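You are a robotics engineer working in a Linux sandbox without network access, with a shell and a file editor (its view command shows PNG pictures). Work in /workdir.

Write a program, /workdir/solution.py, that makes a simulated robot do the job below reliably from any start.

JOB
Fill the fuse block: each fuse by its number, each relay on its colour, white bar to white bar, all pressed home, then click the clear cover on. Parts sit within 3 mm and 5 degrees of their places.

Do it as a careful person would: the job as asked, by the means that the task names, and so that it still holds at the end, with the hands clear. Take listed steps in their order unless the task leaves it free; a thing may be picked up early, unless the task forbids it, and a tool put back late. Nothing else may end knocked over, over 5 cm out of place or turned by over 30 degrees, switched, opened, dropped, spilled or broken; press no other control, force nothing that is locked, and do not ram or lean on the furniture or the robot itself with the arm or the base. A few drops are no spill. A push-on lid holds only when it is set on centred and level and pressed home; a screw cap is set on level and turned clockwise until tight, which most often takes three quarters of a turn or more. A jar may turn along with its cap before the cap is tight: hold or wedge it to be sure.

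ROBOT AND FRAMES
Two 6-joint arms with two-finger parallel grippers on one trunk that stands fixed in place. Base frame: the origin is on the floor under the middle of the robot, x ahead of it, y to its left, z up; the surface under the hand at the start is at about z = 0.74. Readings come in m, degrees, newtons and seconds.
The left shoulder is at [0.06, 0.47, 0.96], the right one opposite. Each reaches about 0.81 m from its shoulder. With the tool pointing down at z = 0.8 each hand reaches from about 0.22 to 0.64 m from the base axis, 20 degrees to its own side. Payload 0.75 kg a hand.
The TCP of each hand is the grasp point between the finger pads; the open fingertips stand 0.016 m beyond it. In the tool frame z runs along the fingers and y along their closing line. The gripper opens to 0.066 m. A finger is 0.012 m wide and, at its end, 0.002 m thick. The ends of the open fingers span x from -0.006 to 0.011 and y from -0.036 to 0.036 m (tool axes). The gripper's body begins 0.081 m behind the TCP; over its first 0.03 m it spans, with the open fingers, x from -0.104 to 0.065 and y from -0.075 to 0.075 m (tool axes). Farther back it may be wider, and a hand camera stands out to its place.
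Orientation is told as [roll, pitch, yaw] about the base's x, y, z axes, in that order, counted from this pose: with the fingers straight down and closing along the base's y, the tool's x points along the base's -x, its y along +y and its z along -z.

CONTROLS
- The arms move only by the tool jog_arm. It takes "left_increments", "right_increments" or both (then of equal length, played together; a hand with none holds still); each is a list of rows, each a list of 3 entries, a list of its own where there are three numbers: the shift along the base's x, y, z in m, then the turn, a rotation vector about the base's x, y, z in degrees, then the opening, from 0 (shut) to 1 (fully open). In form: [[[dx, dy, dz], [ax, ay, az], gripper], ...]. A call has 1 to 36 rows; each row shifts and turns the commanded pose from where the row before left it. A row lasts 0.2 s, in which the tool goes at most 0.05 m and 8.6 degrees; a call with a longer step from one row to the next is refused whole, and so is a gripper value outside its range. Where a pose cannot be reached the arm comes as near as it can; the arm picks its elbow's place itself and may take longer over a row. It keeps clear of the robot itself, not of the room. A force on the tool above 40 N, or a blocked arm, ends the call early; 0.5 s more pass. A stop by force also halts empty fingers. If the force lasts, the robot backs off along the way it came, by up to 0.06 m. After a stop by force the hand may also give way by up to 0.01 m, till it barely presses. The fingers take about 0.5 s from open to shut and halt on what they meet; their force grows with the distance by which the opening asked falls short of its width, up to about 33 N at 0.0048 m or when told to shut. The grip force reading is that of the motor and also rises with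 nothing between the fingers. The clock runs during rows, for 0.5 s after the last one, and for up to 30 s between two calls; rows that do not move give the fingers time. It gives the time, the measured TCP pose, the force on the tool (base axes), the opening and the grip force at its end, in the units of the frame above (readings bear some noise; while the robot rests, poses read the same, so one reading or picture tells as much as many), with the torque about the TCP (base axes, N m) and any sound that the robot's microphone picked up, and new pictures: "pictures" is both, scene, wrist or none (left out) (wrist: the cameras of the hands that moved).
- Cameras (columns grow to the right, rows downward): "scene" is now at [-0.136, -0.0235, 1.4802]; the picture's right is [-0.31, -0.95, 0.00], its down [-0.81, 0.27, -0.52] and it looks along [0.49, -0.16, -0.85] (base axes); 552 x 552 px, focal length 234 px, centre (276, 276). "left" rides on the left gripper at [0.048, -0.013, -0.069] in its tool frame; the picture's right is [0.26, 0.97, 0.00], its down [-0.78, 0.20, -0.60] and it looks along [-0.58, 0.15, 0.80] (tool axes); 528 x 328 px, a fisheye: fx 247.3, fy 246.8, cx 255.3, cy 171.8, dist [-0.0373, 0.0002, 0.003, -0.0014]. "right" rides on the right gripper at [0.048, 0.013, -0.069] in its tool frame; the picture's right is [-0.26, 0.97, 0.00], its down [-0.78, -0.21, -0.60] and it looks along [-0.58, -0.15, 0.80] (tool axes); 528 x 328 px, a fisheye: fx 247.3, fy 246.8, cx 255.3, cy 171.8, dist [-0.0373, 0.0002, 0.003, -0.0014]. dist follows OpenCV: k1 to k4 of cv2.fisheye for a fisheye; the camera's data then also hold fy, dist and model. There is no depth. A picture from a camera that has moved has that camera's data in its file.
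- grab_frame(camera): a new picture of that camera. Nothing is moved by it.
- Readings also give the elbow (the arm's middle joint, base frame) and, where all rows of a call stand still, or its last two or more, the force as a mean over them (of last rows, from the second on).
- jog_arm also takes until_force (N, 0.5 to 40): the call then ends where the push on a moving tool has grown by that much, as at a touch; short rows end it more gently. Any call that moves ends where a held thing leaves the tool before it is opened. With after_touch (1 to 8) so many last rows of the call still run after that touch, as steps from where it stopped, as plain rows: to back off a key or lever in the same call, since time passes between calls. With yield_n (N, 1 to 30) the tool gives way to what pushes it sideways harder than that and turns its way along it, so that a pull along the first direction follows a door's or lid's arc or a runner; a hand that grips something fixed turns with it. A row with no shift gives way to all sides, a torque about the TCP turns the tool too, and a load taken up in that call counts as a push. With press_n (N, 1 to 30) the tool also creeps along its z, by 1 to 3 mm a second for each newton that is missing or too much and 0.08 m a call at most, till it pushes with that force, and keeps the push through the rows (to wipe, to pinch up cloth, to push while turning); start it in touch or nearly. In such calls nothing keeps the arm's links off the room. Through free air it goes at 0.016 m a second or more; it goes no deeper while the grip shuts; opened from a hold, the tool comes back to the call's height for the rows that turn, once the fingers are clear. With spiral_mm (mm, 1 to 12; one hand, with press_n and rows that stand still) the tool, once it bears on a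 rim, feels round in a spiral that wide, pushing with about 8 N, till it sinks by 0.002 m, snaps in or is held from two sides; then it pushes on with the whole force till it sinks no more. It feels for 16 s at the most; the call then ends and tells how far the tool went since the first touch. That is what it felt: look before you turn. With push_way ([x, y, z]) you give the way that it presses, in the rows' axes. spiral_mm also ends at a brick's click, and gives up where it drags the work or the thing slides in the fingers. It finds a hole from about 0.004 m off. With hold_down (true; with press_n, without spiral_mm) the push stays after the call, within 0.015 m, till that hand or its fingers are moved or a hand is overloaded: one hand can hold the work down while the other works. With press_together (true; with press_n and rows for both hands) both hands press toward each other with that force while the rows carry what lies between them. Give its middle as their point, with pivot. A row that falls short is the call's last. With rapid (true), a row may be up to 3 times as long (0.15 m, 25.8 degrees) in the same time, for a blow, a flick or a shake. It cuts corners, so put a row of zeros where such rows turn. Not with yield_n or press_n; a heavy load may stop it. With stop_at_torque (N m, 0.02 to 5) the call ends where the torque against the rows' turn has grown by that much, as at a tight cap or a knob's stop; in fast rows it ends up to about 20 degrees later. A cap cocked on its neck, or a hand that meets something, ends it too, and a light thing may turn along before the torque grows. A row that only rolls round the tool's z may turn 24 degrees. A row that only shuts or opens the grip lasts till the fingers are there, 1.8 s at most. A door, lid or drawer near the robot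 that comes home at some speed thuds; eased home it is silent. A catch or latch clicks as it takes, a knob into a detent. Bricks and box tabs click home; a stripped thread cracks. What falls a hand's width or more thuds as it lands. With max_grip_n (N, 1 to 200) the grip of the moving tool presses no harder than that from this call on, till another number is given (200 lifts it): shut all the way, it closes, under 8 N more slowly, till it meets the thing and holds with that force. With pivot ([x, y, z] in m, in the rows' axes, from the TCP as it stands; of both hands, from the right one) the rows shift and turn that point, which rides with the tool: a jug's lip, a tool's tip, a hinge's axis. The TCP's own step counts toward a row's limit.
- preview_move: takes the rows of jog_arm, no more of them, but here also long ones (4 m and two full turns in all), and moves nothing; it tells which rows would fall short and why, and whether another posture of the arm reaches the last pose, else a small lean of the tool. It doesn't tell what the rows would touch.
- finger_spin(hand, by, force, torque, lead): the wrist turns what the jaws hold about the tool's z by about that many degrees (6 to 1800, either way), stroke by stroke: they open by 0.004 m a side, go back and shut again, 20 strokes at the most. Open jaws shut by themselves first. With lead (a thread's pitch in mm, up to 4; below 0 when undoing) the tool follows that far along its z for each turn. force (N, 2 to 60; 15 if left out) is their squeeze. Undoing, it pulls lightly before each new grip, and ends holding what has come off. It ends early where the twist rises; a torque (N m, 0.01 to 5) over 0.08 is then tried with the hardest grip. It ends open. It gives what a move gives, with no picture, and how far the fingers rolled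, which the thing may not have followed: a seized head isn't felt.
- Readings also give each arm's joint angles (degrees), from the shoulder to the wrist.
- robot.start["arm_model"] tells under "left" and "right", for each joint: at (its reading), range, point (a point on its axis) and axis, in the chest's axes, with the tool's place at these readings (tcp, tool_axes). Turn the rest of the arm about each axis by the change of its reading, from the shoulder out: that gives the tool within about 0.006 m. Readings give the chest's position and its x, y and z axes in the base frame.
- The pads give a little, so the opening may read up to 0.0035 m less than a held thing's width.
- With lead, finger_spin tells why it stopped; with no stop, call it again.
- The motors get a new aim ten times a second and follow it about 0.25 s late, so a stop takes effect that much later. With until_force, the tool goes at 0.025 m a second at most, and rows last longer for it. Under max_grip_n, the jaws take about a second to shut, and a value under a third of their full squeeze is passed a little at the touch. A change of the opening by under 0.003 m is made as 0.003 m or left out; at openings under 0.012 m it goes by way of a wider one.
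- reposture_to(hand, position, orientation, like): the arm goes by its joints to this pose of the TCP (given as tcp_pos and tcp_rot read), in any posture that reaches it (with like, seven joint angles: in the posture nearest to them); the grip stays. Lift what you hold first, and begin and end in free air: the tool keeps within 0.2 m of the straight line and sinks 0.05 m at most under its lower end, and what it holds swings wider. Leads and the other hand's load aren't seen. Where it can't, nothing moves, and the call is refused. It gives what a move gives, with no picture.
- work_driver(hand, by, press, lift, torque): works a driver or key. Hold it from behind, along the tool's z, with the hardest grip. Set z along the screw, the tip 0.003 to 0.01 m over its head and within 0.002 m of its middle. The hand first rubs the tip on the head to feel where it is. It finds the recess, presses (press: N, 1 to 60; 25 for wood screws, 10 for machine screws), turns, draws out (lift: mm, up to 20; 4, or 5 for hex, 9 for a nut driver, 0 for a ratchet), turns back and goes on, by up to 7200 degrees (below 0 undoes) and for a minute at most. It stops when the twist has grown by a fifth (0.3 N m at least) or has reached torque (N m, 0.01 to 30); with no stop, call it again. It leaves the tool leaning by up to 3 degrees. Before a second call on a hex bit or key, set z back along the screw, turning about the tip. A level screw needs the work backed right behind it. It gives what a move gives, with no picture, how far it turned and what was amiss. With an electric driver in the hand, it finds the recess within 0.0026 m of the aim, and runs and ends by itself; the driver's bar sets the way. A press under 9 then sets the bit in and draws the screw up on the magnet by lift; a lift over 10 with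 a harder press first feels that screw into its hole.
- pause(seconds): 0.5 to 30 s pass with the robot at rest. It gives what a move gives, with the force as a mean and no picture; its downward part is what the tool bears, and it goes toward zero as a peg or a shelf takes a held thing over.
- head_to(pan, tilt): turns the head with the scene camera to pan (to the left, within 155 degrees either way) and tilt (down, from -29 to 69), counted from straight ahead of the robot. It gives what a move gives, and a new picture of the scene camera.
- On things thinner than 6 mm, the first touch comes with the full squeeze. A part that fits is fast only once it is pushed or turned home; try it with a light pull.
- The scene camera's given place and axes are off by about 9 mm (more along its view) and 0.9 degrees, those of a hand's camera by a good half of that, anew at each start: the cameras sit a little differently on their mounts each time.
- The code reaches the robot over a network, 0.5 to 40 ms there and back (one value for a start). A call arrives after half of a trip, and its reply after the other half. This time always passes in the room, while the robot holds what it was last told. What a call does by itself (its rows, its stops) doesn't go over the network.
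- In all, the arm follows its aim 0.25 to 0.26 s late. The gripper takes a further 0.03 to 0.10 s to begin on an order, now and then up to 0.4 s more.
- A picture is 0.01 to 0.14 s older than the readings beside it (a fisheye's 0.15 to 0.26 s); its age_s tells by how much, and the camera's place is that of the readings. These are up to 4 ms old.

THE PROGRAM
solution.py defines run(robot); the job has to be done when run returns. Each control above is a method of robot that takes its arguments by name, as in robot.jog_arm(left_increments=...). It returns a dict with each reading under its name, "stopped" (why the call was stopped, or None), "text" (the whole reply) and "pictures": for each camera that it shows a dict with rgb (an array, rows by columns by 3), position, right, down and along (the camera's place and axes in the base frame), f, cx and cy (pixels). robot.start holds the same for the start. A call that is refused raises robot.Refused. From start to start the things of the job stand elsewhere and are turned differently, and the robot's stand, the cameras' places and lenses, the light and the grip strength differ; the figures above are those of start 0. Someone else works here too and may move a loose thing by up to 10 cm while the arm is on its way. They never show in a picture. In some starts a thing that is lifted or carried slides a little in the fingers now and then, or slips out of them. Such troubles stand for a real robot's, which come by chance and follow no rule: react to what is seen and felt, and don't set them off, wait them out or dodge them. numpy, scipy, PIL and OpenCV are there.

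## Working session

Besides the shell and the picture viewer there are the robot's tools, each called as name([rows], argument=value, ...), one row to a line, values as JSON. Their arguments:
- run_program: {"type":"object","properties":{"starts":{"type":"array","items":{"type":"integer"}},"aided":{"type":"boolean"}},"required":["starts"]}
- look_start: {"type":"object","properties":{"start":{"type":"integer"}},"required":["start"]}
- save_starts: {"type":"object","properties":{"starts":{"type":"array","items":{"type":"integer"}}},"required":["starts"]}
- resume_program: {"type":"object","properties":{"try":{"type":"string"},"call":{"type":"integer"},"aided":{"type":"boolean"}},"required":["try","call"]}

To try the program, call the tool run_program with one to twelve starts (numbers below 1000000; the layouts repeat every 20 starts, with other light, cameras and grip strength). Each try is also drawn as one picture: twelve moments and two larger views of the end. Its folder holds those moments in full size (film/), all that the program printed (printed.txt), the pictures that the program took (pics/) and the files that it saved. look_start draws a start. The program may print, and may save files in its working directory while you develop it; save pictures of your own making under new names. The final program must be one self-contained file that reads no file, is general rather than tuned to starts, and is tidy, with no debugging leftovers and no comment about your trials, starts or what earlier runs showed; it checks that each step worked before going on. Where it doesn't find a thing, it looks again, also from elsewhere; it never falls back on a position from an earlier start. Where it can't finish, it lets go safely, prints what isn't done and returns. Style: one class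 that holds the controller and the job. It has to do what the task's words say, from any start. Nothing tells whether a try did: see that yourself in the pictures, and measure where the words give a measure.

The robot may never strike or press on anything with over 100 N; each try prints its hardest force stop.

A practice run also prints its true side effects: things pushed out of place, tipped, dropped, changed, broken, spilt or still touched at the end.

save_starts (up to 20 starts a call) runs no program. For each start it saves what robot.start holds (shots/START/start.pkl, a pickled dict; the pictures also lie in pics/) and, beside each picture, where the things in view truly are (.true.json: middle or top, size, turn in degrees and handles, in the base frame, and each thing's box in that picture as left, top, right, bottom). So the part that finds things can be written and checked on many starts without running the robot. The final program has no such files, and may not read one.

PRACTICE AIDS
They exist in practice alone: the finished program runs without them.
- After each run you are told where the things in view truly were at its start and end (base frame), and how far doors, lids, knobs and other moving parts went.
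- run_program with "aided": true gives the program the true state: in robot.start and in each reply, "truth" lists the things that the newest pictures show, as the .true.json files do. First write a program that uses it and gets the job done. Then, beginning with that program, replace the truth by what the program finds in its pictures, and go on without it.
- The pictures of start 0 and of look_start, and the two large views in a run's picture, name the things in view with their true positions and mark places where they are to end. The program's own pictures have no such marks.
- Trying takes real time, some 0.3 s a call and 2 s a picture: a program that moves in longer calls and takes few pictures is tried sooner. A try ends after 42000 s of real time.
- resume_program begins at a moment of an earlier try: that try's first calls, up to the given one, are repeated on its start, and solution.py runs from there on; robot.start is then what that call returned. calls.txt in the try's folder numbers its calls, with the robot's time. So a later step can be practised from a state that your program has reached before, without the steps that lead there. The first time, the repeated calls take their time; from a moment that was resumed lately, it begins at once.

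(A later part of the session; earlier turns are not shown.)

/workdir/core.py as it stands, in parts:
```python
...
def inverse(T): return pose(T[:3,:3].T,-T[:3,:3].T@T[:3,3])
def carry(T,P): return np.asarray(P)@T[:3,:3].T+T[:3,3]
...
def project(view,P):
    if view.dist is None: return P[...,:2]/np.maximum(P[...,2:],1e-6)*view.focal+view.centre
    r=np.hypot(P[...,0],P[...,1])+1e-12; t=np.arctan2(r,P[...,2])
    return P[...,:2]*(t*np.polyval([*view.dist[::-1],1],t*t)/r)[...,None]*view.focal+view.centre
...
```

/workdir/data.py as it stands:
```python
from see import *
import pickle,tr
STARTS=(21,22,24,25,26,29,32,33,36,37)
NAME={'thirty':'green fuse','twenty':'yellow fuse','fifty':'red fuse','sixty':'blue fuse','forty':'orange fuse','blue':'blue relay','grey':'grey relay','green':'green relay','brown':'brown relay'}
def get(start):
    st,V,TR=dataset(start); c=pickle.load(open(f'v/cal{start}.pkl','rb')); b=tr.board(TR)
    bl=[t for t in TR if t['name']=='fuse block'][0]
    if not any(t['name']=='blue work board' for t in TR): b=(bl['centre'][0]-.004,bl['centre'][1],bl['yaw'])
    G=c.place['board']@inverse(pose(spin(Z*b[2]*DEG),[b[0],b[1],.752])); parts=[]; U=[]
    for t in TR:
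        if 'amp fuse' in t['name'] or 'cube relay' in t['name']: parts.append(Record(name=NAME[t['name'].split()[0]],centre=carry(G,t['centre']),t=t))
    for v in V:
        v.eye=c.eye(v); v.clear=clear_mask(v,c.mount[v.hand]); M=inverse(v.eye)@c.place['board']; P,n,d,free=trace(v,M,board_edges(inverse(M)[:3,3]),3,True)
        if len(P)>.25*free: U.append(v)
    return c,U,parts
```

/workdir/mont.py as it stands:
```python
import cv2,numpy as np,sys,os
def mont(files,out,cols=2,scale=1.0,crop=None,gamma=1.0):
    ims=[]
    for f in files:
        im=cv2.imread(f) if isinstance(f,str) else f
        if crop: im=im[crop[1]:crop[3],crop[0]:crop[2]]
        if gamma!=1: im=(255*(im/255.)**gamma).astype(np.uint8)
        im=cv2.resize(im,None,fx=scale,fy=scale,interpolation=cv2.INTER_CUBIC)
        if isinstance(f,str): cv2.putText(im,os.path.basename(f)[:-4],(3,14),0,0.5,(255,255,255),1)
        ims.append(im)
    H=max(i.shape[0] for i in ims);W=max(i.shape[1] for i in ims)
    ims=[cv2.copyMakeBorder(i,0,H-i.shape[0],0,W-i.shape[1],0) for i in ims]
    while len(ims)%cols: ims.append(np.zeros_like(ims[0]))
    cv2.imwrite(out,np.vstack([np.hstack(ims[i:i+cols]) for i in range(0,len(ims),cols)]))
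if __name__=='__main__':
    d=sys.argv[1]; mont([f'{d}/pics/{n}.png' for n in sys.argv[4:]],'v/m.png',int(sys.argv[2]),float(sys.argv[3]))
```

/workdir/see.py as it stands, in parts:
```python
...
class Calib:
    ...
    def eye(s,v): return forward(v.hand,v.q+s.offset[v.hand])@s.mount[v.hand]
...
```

View /workdir/v/m.png

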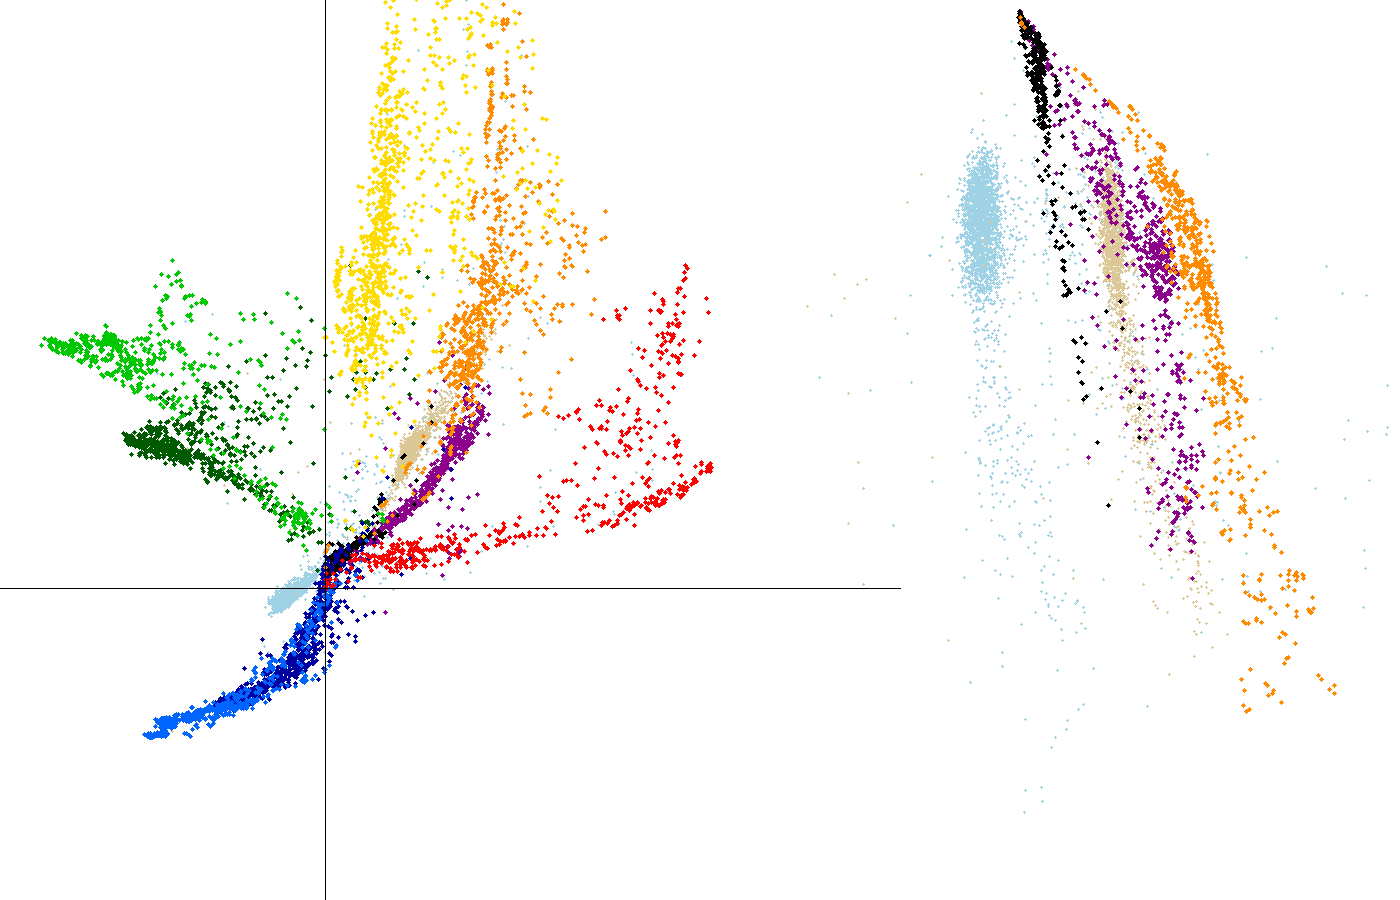

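```bash
cd /workdir; cat > t_crop.py <<'E'
from data import *
from mont import mont
ims=[]
for start in(24,26,29,32,36):
    c,V,parts=get(start)
    for p in parts:
        if not p.t['tilt'] and p.name!='grey relay': continue
        n=0
        for v in sorted(V,key=lambda v:np.linalg.norm(p.centre-v.eye[:3,3])):
            uv=project(v,carry(inverse(v.eye),p.centre[None]))[0]
            if n<3 and 40<uv[0]<488 and 40<uv[1]<288 and v.clear[int(uv[1]),int(uv[0])]:
                u,w=uv.astype(int); ims.append(v.rgb[w-40:w+40,u-40:u+40,::-1].copy()); n+=1
mont(ims[:72],'v/m.png',12,1.65)
E
python3 t_crop.py
```

```text
(no output)
```

View /workdir/v/m.png

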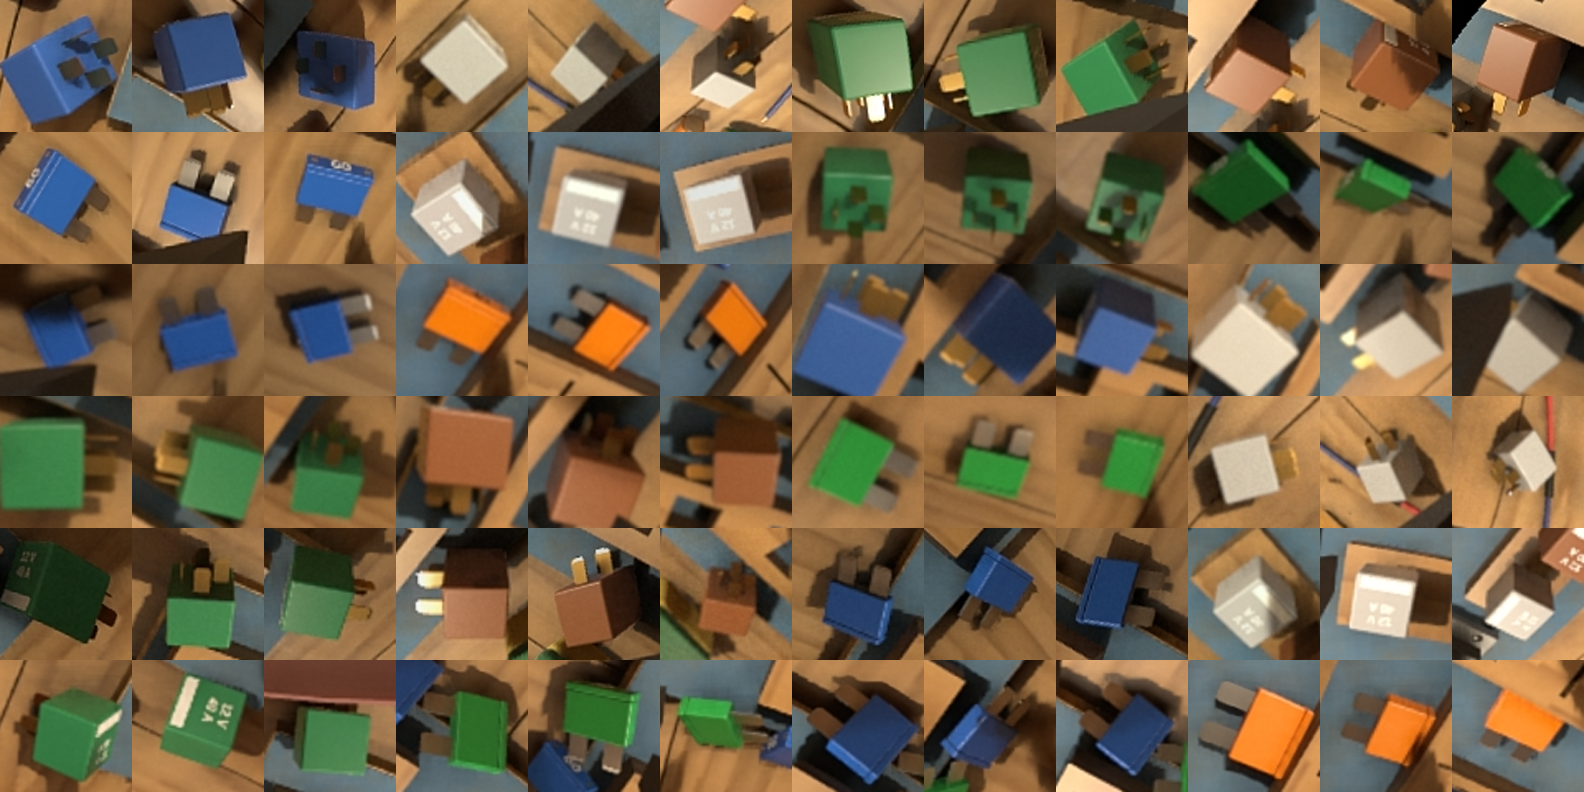

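```bash
cd /workdir && ls && wc -l *.py
```

```text
__pycache__
alltruth.txt
an1.py
an2.py
an3.py
an4.py
arm.py
blk.py
core.py
data.py
dev.py
exp_ins1.py
fitarm.py
fitblk.py
fitboard.py
fitfing.py
geo.py
kin.py
mont.py
obs.pkl
obs2.pkl
pics
plot.py
rackgeo.py
runs
see.py
shots
solution.py
start0
stiff.py
t_cal.py
t_col.py
t_crop.py
tr.py
v
   15 an1.py
   12 an2.py
   18 an3.py
   15 an4.py
   43 arm.py
   92 blk.py
  131 core.py
   15 data.py
   20 dev.py
   26 exp_ins1.py
   44 fitarm.py
   21 fitblk.py
   43 fitboard.py
   51 fitfing.py
   41 geo.py
   30 kin.py
   16 mont.py
   17 plot.py
   24 rackgeo.py
   99 see.py
   20 solution.py
   21 stiff.py
   21 t_cal.py
   25 t_col.py
   13 t_crop.py
   26 tr.py
  899 total
```

```bash
cd /workdir && cat core.py
```

```text
import numpy as np, cv2
from types import SimpleNamespace as Record
from scipy.spatial.transform import Rotation
MM=1e-3; DEG=np.pi/180
X,Y,Z=np.eye(3)
def pose(R=None,p=None):
    T=np.eye(4)
    if R is not None: T[:3,:3]=R
    if p is not None: T[:3,3]=p
    return T
def shift(p): return pose(None,p)
def spin(v): return cv2.Rodrigues(np.asarray(v,float))[0]
def turn(v): return pose(spin(v))
def inverse(T): return pose(T[:3,:3].T,-T[:3,:3].T@T[:3,3])
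def carry(T,P): return np.asarray(P)@T[:3,:3].T+T[:3,3]
def rotvec(R): return Rotation.from_matrix(R).as_rotvec()
def twist(v): return pose(spin(v[3:]),v[:3])
def untwist(T): return np.r_[T[:3,3],rotvec(T[:3,:3])]
def unit(v): return v/(np.linalg.norm(v,axis=-1,keepdims=True)+1e-12)
def adjoint(T):
    R=T[:3,:3]; return np.block([[R,np.cross(T[:3,3],R.T).T],[np.zeros((3,3)),R]])
def upright(R):
    u,_,v=np.linalg.svd(R); return u@v
def attitude(roll,pitch,yaw): return Rotation.from_euler('xyz',[roll,pitch,yaw],degrees=True).as_matrix()@np.diag([-1.,1,-1])
SIDE={'right':1,'left':-1}
JOINT_POINTS=np.array([[0,0,0],[0,0,0],[.0595,0,.3],[.0595,0,.5],[.0595,0,.6],[.0595,0,.7]])
JOINT_LOW=np.array([-175,-104,2,-175,-105,-175])*DEG; JOINT_HIGH=np.array([175,70,178,175,126,175])*DEG
def shoulder(hand): return np.array([.0603,-.47*SIDE[hand],.96])
def chain(hand,q):
    s=SIDE[hand]; T=shift(shoulder(hand)); screws=[]
    for axis,point,angle in zip((s*Z,Y,Y,s*Z,Y,s*Z),JOINT_POINTS,q):
        a,p=T[:3,:3]@axis,carry(T,point); screws.append((p[1]*a[2]-p[2]*a[1],p[2]*a[0]-p[0]*a[2],p[0]*a[1]-p[1]*a[0],*a))
        R=spin(axis*angle); T=T@pose(R,point-R@point)
    return T@shift([.0595,0,.7998]),np.array(screws).T
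def forward(hand,q): return chain(hand,q)[0]
def joints(hand,T,margin=0.):
    s=SIDE[hand]; W=T[:3,3]-.1998*T[:3,2]-shoulder(hand); D=np.linalg.norm(W); a,b=np.hypot(.0595,.3),.3
    if D>a+b-.001-margin*.15: return None
    yaw=np.arctan2(W[1],W[0]); g=np.arctan2(np.hypot(W[0],W[1]),W[2])
    q2=g-np.arccos((a*a+D*D-b*b)/(2*a*D))-np.arctan2(.0595,.3); fore=g+np.arccos((b*b+D*D-a*a)/(2*b*D))
    M=(spin(Z*yaw)@spin(Y*fore)).T@T[:3,:3]
    q=np.array([s*yaw,q2,fore-q2,s*np.arctan2(M[1,2],M[0,2]),np.arccos(M[2,2]),s*np.arctan2(M[2,1],-M[2,0])])
    return q if np.all(q>JOINT_LOW+margin) and np.all(q<JOINT_HIGH-margin) else None
def mount(hand):
    s=SIDE[hand]
    return pose(upright(np.array([[-.2565*s,.9666,0],[-.776,-.206*s,-.597],[-.5765,-.153*s,.8027]]).T),[.0477,.0128*s,-.069])
def project(view,P):
    if view.dist is None: return P[...,:2]/np.maximum(P[...,2:],1e-6)*view.focal+view.centre
    r=np.hypot(P[...,0],P[...,1])+1e-12; t=np.arctan2(r,P[...,2])
    return P[...,:2]*(t*np.polyval([*view.dist[::-1],1],t*t)/r)[...,None]*view.focal+view.centre
def rays(view,uv):
    m=(np.asarray(uv,float)-view.centre)/view.focal; r=np.hypot(m[...,0],m[...,1])+1e-12; t=np.arctan(r)
    if view.dist is not None:
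        for _ in range(8): t=r/np.polyval([*view.dist[::-1],1],t*t)
    return np.concatenate([m*(np.sin(t)/r)[...,None],np.cos(t)[...,None]],-1)
def sample(im,uv):
    uv=uv.astype(np.float32); return cv2.remap(im,uv[...,0],uv[...,1],cv2.INTER_LINEAR)
def make_view(reply,name):
    d=reply['pictures'][name]; T=pose(upright(np.array([d['right'],d['down'],d['along']],float).T),d['position'])
    v=Record(hand=name,rgb=d['rgb'],log=np.log(d['rgb'].astype(np.float32)+15),focal=np.array([d['f'],d.get('fy',d['f'])]),centre=np.array([d['cx'],d['cy']]),dist=d['dist'] if d.get('model')=='fisheye' else None,told=T)
    if name in SIDE: v.q=joints(name,T@inverse(mount(name))); v.width=reply[name+'_grip_width']
    return v
import blk
BP=dict(blk.PAR); BP.update({'sdx': 5.8, 'sw': 2.36, 'sl': 30.22, 'sly': 8.12, 'slL': 9.65, 'slW': 2.35, 'ry': 22.68, 'fo': 19.66, 'fi': 14.37, 'bw': 11.81, 'by': -16.72, 'bh': 5.0, 'p1': 8.33, 'p2': 8.6, 'p2y': 0.14, 'p3': -7.89, 'pL': 8.07, 'pW': 2.2, 'rp': 45.03, 'ftop': 19.5, 'fbot': -14.36, 'fiy': 14.63})
BE=blk.edges(BP)
class Base:
    def __init__(s,robot):
        s.robot=robot; s.reply=robot.start; s.aim={h:s.told(h) for h in SIDE}; s.grip={h:1. for h in SIDE}
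        s.bias={h:np.zeros(6) for h in SIDE}
        s.offset={h:np.zeros(6) for h in SIDE}; s.mount={h:mount(h) for h in SIDE}; s.log=[]
    def told(s,h): return pose(attitude(*s.reply[h+'_tcp_rot']),s.reply[h+'_tcp_pos'])
    def angles(s,h): return joints(h,s.told(h))
    def tool(s,h,q=None): return forward(h,(s.angles(h) if q is None else q)+s.offset[h])
    def eye(s,v): return s.tool(v.hand,v.q)@s.mount[v.hand]
    def force(s,h): return np.array(s.reply[h+'_contact_force'])
    def home(s,h,T):
        rpy=Rotation.from_matrix(T[:3,:3]@np.diag([-1.,1,-1])).as_euler('xyz',degrees=True)
        s.reply=s.robot.reposture_to(hand=h,position=T[:3,3].tolist(),orientation=rpy.tolist()); s.aim[h]=T
    def send(s,h,aims,still=0,**kw):
        rows=[]
        for T in aims:
            d=np.r_[T[:3,3]-s.aim[h][:3,3],rotvec(T[:3,:3]@s.aim[h][:3,:3].T)/DEG]; n=int(max(np.linalg.norm(d[:3])/.049,np.linalg.norm(d[3:])/8.5))+1
            rows+=[[(d[:3]/n).tolist(),(d[3:]/n).tolist(),s.grip[h]]]*n; s.aim[h]=T
        rows+=[[[0,0,0],[0,0,0],s.grip[h]]]*still; pic=kw.pop('pictures',None)
        while rows:
            now,rows=rows[:36],rows[36:]
            s.reply=s.robot.jog_arm(**{h+'_increments':now},**kw,**({'pictures':pic} if pic and not rows else {}))
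            if s.reply['stopped'] or 'press_n' in kw: s.aim[h]=s.told(h); break
        if s.reply['stopped']: print('STOP',s.reply['stopped'])
        return not s.reply['stopped']
    def lead(s,h,q,way):
        T,S=chain(h,q); L=(S[:3]+np.cross(S[3:].T,T[:3,3]-.1*T[:3,2]).T)[2]
        return q+s.bias[h]+(np.array([.05,2.55*L[1],1.85*L[2],0,.05,0])+np.array([.27,-1.65*L[1],.55,.19,.19,.25])*np.clip(way,-1,1))*DEG
    def travel(s,h,T,**kw):
        s.bias[h]*=.3
        qa,qb=joints(h,s.aim[h]),joints(h,T)-s.offset[h]; qb=s.lead(h,qb,(qb-s.angles(h))/DEG); n=int(np.abs(qb-qa).max()/(6*DEG))+1
        return s.send(h,[forward(h,qa+(qb-qa)*k/n) for k in range(1,n+1)],**kw)
    def glide(s,h,T,step=.01,start=None,**kw):
        A=s.tool(h) if start is None else start; d=np.r_[T[:3,3]-A[:3,3],rotvec(T[:3,:3]@A[:3,:3].T)]; n=int(max(np.linalg.norm(d[:3])/step,np.linalg.norm(d[3:])/(6*DEG)))+1
        Q=[joints(h,pose(spin(d[3:]*k/n)@A[:3,:3],A[:3,3]+d[:3]*k/n))-s.offset[h] for k in range(n+1)]
        return s.send(h,[forward(h,s.lead(h,b,(b-Q[0])/(.1*DEG))) for b in Q[1:]],**kw)
    def settle(s,h,T,tol=.0005,tries=6,**kw):
        goal=joints(h,T)-s.offset[h]; hist=[]
        for k in range(tries+1):
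            err=untwist(inverse(T)@s.tool(h)); hist.append(round(np.linalg.norm(err[:3])*1000,1))
            if k==tries or np.linalg.norm(err[:3])<tol and np.linalg.norm(err[3:])<.7*DEG: break
            e=goal-s.angles(h); act=np.abs(e)>np.array([.05,.05,.05,.15,.12,.25])*DEG
            s.send(h,[forward(h,np.where(act,s.lead(h,goal,np.sign(e)),joints(h,s.aim[h])))],**kw)
            s.bias[h]+=act*np.clip(.6*(goal-s.angles(h)),-.3*DEG,.3*DEG)
        return [float(x) for x in hist]
    def look(s,h):
        return make_view({**s.reply,**s.robot.grab_frame(camera=h)},h)
    def fingers(s,h,width,**kw):
        s.grip[h]=min(1.,width/.066); return s.send(h,[],still=kw.pop('still',1),**kw)
    def fit_block(s,v,B,acquire=False):
        import geo
        cam=geo.Cam(dict(right=X,down=Y,along=Z,position=[0,0,0],f=v.focal[0],fy=v.focal[1],cx=v.centre[0],cy=v.centre[1],dist=v.dist,model='fisheye',rgb=v.rgb))
        T=inverse(s.eye(v))@B
        if acquire: T=blk.acquire(cam,T)
        T,(m,n,ok,r)=blk.refine(cam,T,BE,rads=(6,4,3,2,2) if acquire else (4,3,2,2)); return T,(np.abs(r)<.7).sum()
    def calibrate(s,B0):
        from scipy.optimize import least_squares
        h='right'; O=[]
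        for dx,dy,yaw,pitch,dist in[(0,0,0,15,.22),(0.02,.03,0,0,.16),(0,-.03,60,30,.16),(0,0,-60,20,.18),(0,0,140,10,.18),(0,0,90,-15,.18),(0,0,0,35,.14)]:
            R=attitude(0,pitch,yaw); M=mount(h); p=B0[:3,3]+[dx,dy,0]-R@(M[:3,3]+M[:3,2]*dist); p[2]=max(p[2],.85)
            if joints(h,pose(R,p),.05) is None: continue
            s.travel(h,pose(R,p),still=2,pictures='wrist'); v=make_view(s.reply,h); T,g=s.fit_block(v,B0,True); O.append((v.q,T))
        S=np.array([1000]*3+[57.3*3]*3); cp=lambda x,q: forward(h,q+x[:6])@mount(h)@twist(x[6:12]); Bf=lambda x: B0@pose(spin([0,0,x[14]]),[x[12],x[13],0])
        f=least_squares(lambda x:np.r_[np.concatenate([untwist(inverse(Bf(x))@cp(x,q)@T)*S for q,T in O]),x*[10,10,10,10,10,10,80,80,80,40,40,40,2000,2000,60]],np.zeros(15)); x=f.x
        s.offset[h]=x[:6]; s.mount[h]=mount(h)@twist(x[6:12]); s.block=Bf(x)
        print('cal',len(O),np.round(np.std(f.fun[:-15]),2),np.round(x[:6]/DEG,1),np.round(x[6:9]/MM,1),np.round(x[9:12]/DEG,2))
```

```bash
cd /workdir && cat see.py && cat data.py && cat dev.py
```

```text
from core import *
BOARD=dict(L=.6884,W=.1978,fx0=-.3281,fx1=-.1413,fy0=-.0707,fy1=-.026,rx0=-.3334,rx1=-.1328,ry0=.0241,ry1=.0682,h=.0135)
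CORNERS=np.array([[x,y,z] for x in(0,1) for y in(0,1) for z in(0,1)])
def corners(box): return box[0]+CORNERS*(box[1]-box[0])
def box_edges(box,eye,step):
    """points, directions, inward vectors, kind (1 outline, 2 crease) of the edges of a box that show from eye"""
    P,D,I,K=[],[],[],[]; size=box[1]-box[0]; shows=np.array([eye<box[0],eye>box[1]]); E=np.eye(3)
    for a in range(3):
        b,c=(a+1)%3,(a+2)%3; n=max(2,int(size[a]/step)); t=(np.arange(n)+.5)/n
        for i in(0,1):
            for j in(0,1):
                k=int(shows[i,b])+int(shows[j,c])
                if k:
                    P.append(box[0]+size*(i*E[b]+j*E[c]+t[:,None]*E[a])); D+=[E[a]]*n; I+=[(1-2*i)*E[b]+(1-2*j)*E[c]]*n; K+=[k]*n
    return np.vstack(P),np.array(D),np.array(I),np.array(K)
def racks(g=BOARD): return [np.array([[g['fx0'],g['fy0'],0],[g['fx1'],g['fy1'],g['h']]]),np.array([[g['rx0'],g['ry0'],0],[g['rx1'],g['ry1'],g['h']]])]
BLUE_ON_WOOD=np.array([-.75,.1,.65])
def board_edges(eye,g=BOARD):
    P,D,I,K=box_edges(np.array([[-g['L']/2,-g['W']/2,-.001],[g['L']/2,g['W']/2,0]]),Z,.006); out=[(P,D,I*[1,1,0],np.ones(len(P)))]
    for box in racks(g):
        P,D,I,K=box_edges(box,eye,.005); k=K==1; out.append((P[k],D[k],I[k],-np.ones(k.sum())))
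    P,D,I,S=map(np.concatenate,zip(*out)); return P,D,I,S[:,None]*BLUE_ON_WOOD
def block_edges(eye):
    P,N,C,K=BE; return P,np.cross(N,Z),-N,C
def finger_points(width,depth):
    out=[]
    for s in(-1,1):
        out.append(np.array([[x,s*(width/2+y*MM),(15.7-d)*MM] for d in depth for x in(-1.33*MM-.365*d*MM,8.6*MM+.196*d*MM) for y in(.103*d,1.9+.446*d)]))
    return out
def hide(mask,view,points,grow):
    uv=project(view,points); hull=cv2.convexHull(np.round(uv).astype(np.int32)); cv2.fillConvexPoly(mask,hull,0)
    if grow: cv2.polylines(mask,[hull],True,0,2*grow+1)
def clear_mask(view,M):
    h,w=view.rgb.shape[:2]; mask=np.zeros((h,w),np.uint8); cv2.circle(mask,(int(view.centre[0]),int(view.centre[1])),255,1,-1); mask[[0,1,-2,-1]]=0; mask[:,[0,1,-2,-1]]=0
    for d0,d1 in((0,20),(20,40),(40,60),(60,85)):
        for s,P in zip((-1,1),finger_points(view.width,(d0,d1))):
            if d0>=40: P=np.vstack([P,P+[.012,s*.008,0]])
            hide(mask,view,carry(inverse(M),P),3)
    return mask
def profiles(view,T,P,D,I,reach,image):
    uv=project(view,carry(T,P)); t=unit(project(view,carry(T,P+D*1e-4))-uv); n=np.c_[-t[:,1],t[:,0]]
    n*=-np.sign(((project(view,carry(T,P+I*1e-4))-uv)*n).sum(1))[:,None]
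    s=np.arange(-reach-1.5,reach+1.51,.5); line=uv[:,None]+n[:,None]*s[:,None]
    return uv,n,s,line,t
def trace(view,T,edges,reach,chroma):
    P,D,I,C=edges; uv,n,s,line,t=profiles(view,T,P,D,I,reach,None)
    free=sample(view.clear,line)>0; L=sum(sample(view.log,line+t[:,None]*o) for o in(-1,0,1))/3
    g=L[:,:-4]-L[:,4:]; s=s[2:-2]; u=unit(C)[:,None]
    if chroma: g=g-g.mean(2,keepdims=True)
    a=(g*u).sum(2); score=(a-.7*np.linalg.norm(g-a[...,None]*u,axis=2))*(free[:,:-4]&free[:,4:])
    i=np.clip((score*(1-.4*(s/reach)**2)).argmax(1),1,len(s)-2); r=np.arange(len(P))
    w=np.maximum(a-.4*a[r,i][:,None],0)*(np.abs(s-s[i][:,None])<2.1); d=(w*s).sum(1)/(w.sum(1)+1e-9)
    ok=(score[r,i]>.16*np.linalg.norm(C,axis=1))&(np.abs(d)<reach)&(carry(T,P)[:,2]>0)
    return P[ok],n[ok],d[ok],free[:,len(s)//2].sum()
def sensitivity(view,T,P,n):
    Q=carry(T,P); uv=project(view,Q)
    G=np.stack([((project(view,Q+T[:3,k]*1e-5)-uv)*n).sum(1)/1e-5 for k in range(3)],1)
    return np.c_[G,np.cross(P,G)]
FLOOR=np.diag(np.r_[[.35*MM]*3,[.12*DEG]*3]**2)
class Calib:
    def __init__(s,board,block=None):
        s.offset={h:np.zeros(6) for h in SIDE}; s.mount={h:mount(h) for h in SIDE}; s.place={'board':board,'block':block}
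        arm=np.r_[np.array([1,1.5,1.5,2,2.5,2.5])*DEG,[4*MM]*3,[.6*DEG]*3]; thing=np.array([.02,.02,.0015,.05*DEG,.05*DEG,3*DEG])
        s.cov=np.diag(np.r_[arm,arm,thing,thing]**2)
    def eye(s,v): return forward(v.hand,v.q+s.offset[v.hand])@s.mount[v.hand]
    def refine(s,views,names,reaches,g=BOARD,verbose=False):
        prior=np.linalg.inv(s.cov); x=np.zeros(36)
        for reach in reaches:
            H,b=prior.copy(),-prior@x; s.stat=[]
            for v in views:
                v.clear=clear_mask(v,s.mount[v.hand]); T,S=chain(v.hand,v.q+s.offset[v.hand]); C=T@s.mount[v.hand]; k=12*list(SIDE).index(v.hand)
                for name in names:
                    O=s.place[name]; M=inverse(C)@O; eye=inverse(M)[:3,3]
                    if name=='block' and np.linalg.norm(eye)>.3: continue
                    P,n,d,free=trace(v,M,board_edges(eye,g) if name=='board' else block_edges(eye),reach,name=='board')
                    if len(P)<15: continue
                    J=sensitivity(v,M,P,n)@adjoint(inverse(M)); w=1/(1+(d/(.35*reach))**2)**2/(.5*reach)**2
                    h=J.T@(J*w[:,None]); soft=np.linalg.inv(np.eye(6)+h@FLOOR)
                    A=np.zeros((6,36)); A[:,k:k+6]=-adjoint(inverse(C))@S; A[:,k+6:k+12]=-np.eye(6); j=24+6*list(s.place).index(name); A[:,j:j+6]=adjoint(M)
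                    H+=A.T@soft@h@A; b+=A.T@soft@J.T@(w*d); s.stat.append((v,name,P,n,d,free))
            dx=np.linalg.solve(H,b); x+=dx
            for k,h in enumerate(SIDE): s.offset[h]=s.offset[h]+dx[12*k:12*k+6]; s.mount[h]=s.mount[h]@twist(dx[12*k+6:12*k+12])
            for k,name in enumerate(s.place):
                if s.place[name] is not None: s.place[name]=s.place[name]@twist(dx[24+6*k:30+6*k])
            if verbose: print(reach,sum(len(t[4]) for t in s.stat),np.median(np.abs(np.concatenate([t[4] for t in s.stat]))))
        s.cov=np.linalg.inv(H)
def dataset(start):
    import pickle
    st,log,TR=pickle.load(open(f'/workdir/runs/007_start{start}/log.pkl','rb')); V=[]
    for h,T,tag,r in log:
        if tag:
            v=make_view(r,h); v.tag=tag
            if v.q is not None: V.append(v)
    return st,V,TR
def draw(v,pts,scale=2):
    im=cv2.resize((v.rgb[...,::-1]*(.5+.5*v.clear[...,None])).astype(np.uint8),None,fx=scale,fy=scale,interpolation=cv2.INTER_CUBIC)
    for uv,c in pts:
        for u in uv: cv2.circle(im,tuple(np.round((u+.5)*scale-.5).astype(int)),1,c,-1)
    return im
from see import *
import pickle,tr
STARTS=(21,22,24,25,26,29,32,33,36,37)
NAME={'thirty':'green fuse','twenty':'yellow fuse','fifty':'red fuse','sixty':'blue fuse','forty':'orange fuse','blue':'blue relay','grey':'grey relay','green':'green relay','brown':'brown relay'}
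def get(start):
    st,V,TR=dataset(start); c=pickle.load(open(f'v/cal{start}.pkl','rb')); b=tr.board(TR)
    bl=[t for t in TR if t['name']=='fuse block'][0]
    if not any(t['name']=='blue work board' for t in TR): b=(bl['centre'][0]-.004,bl['centre'][1],bl['yaw'])
    G=c.place['board']@inverse(pose(spin(Z*b[2]*DEG),[b[0],b[1],.752])); parts=[]; U=[]
    for t in TR:
        if 'amp fuse' in t['name'] or 'cube relay' in t['name']: parts.append(Record(name=NAME[t['name'].split()[0]],centre=carry(G,t['centre']),t=t))
    for v in V:
        v.eye=c.eye(v); v.clear=clear_mask(v,c.mount[v.hand]); M=inverse(v.eye)@c.place['board']; P,n,d,free=trace(v,M,board_edges(inverse(M)[:3,3]),3,True)
        if len(P)>.25*free: U.append(v)
    return c,U,parts
import pickle,numpy as np
np.set_printoptions(suppress=True,linewidth=170,precision=1)
PLAIN=('time','left_','right_','left joints','right joints','chest','head pan','stops so far')
class Spy:
    """Wraps the robot: logs every call and prints unusual lines of the reply."""
    def __init__(s,robot,quiet=False): s._r=robot; s.start=robot.start; s.Refused=robot.Refused; s.n=0; s.f=open('calls.pkl','wb'); s.quiet=quiet; pickle.dump(('start',{},robot.start),s.f)
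    def __getattr__(s,name):
        def call(**kw):
            r=getattr(s._r,name)(**kw); s.n+=1; pickle.dump((name,kw,r),s.f); s.f.flush()
            odd=[l for l in r.get('text','').split('\n') if l.strip() and not l.startswith(PLAIN) and 'picture' not in l[:40]]
            if odd and not s.quiet and name!='grab_frame': print('  [%d]'%s.n,' | '.join(odd)[:330])
            return r
        return call
def calls(run):
    f=open(f'/workdir/runs/{run}/calls.pkl','rb'); out=[]
    while True:
        try: out.append(pickle.load(f))
        except EOFError: return out
def true(reply,key):
    return [(t['centre'],t['yaw'],t['tilt']) for t in reply.get('truth',[]) if key in t['name']]
```

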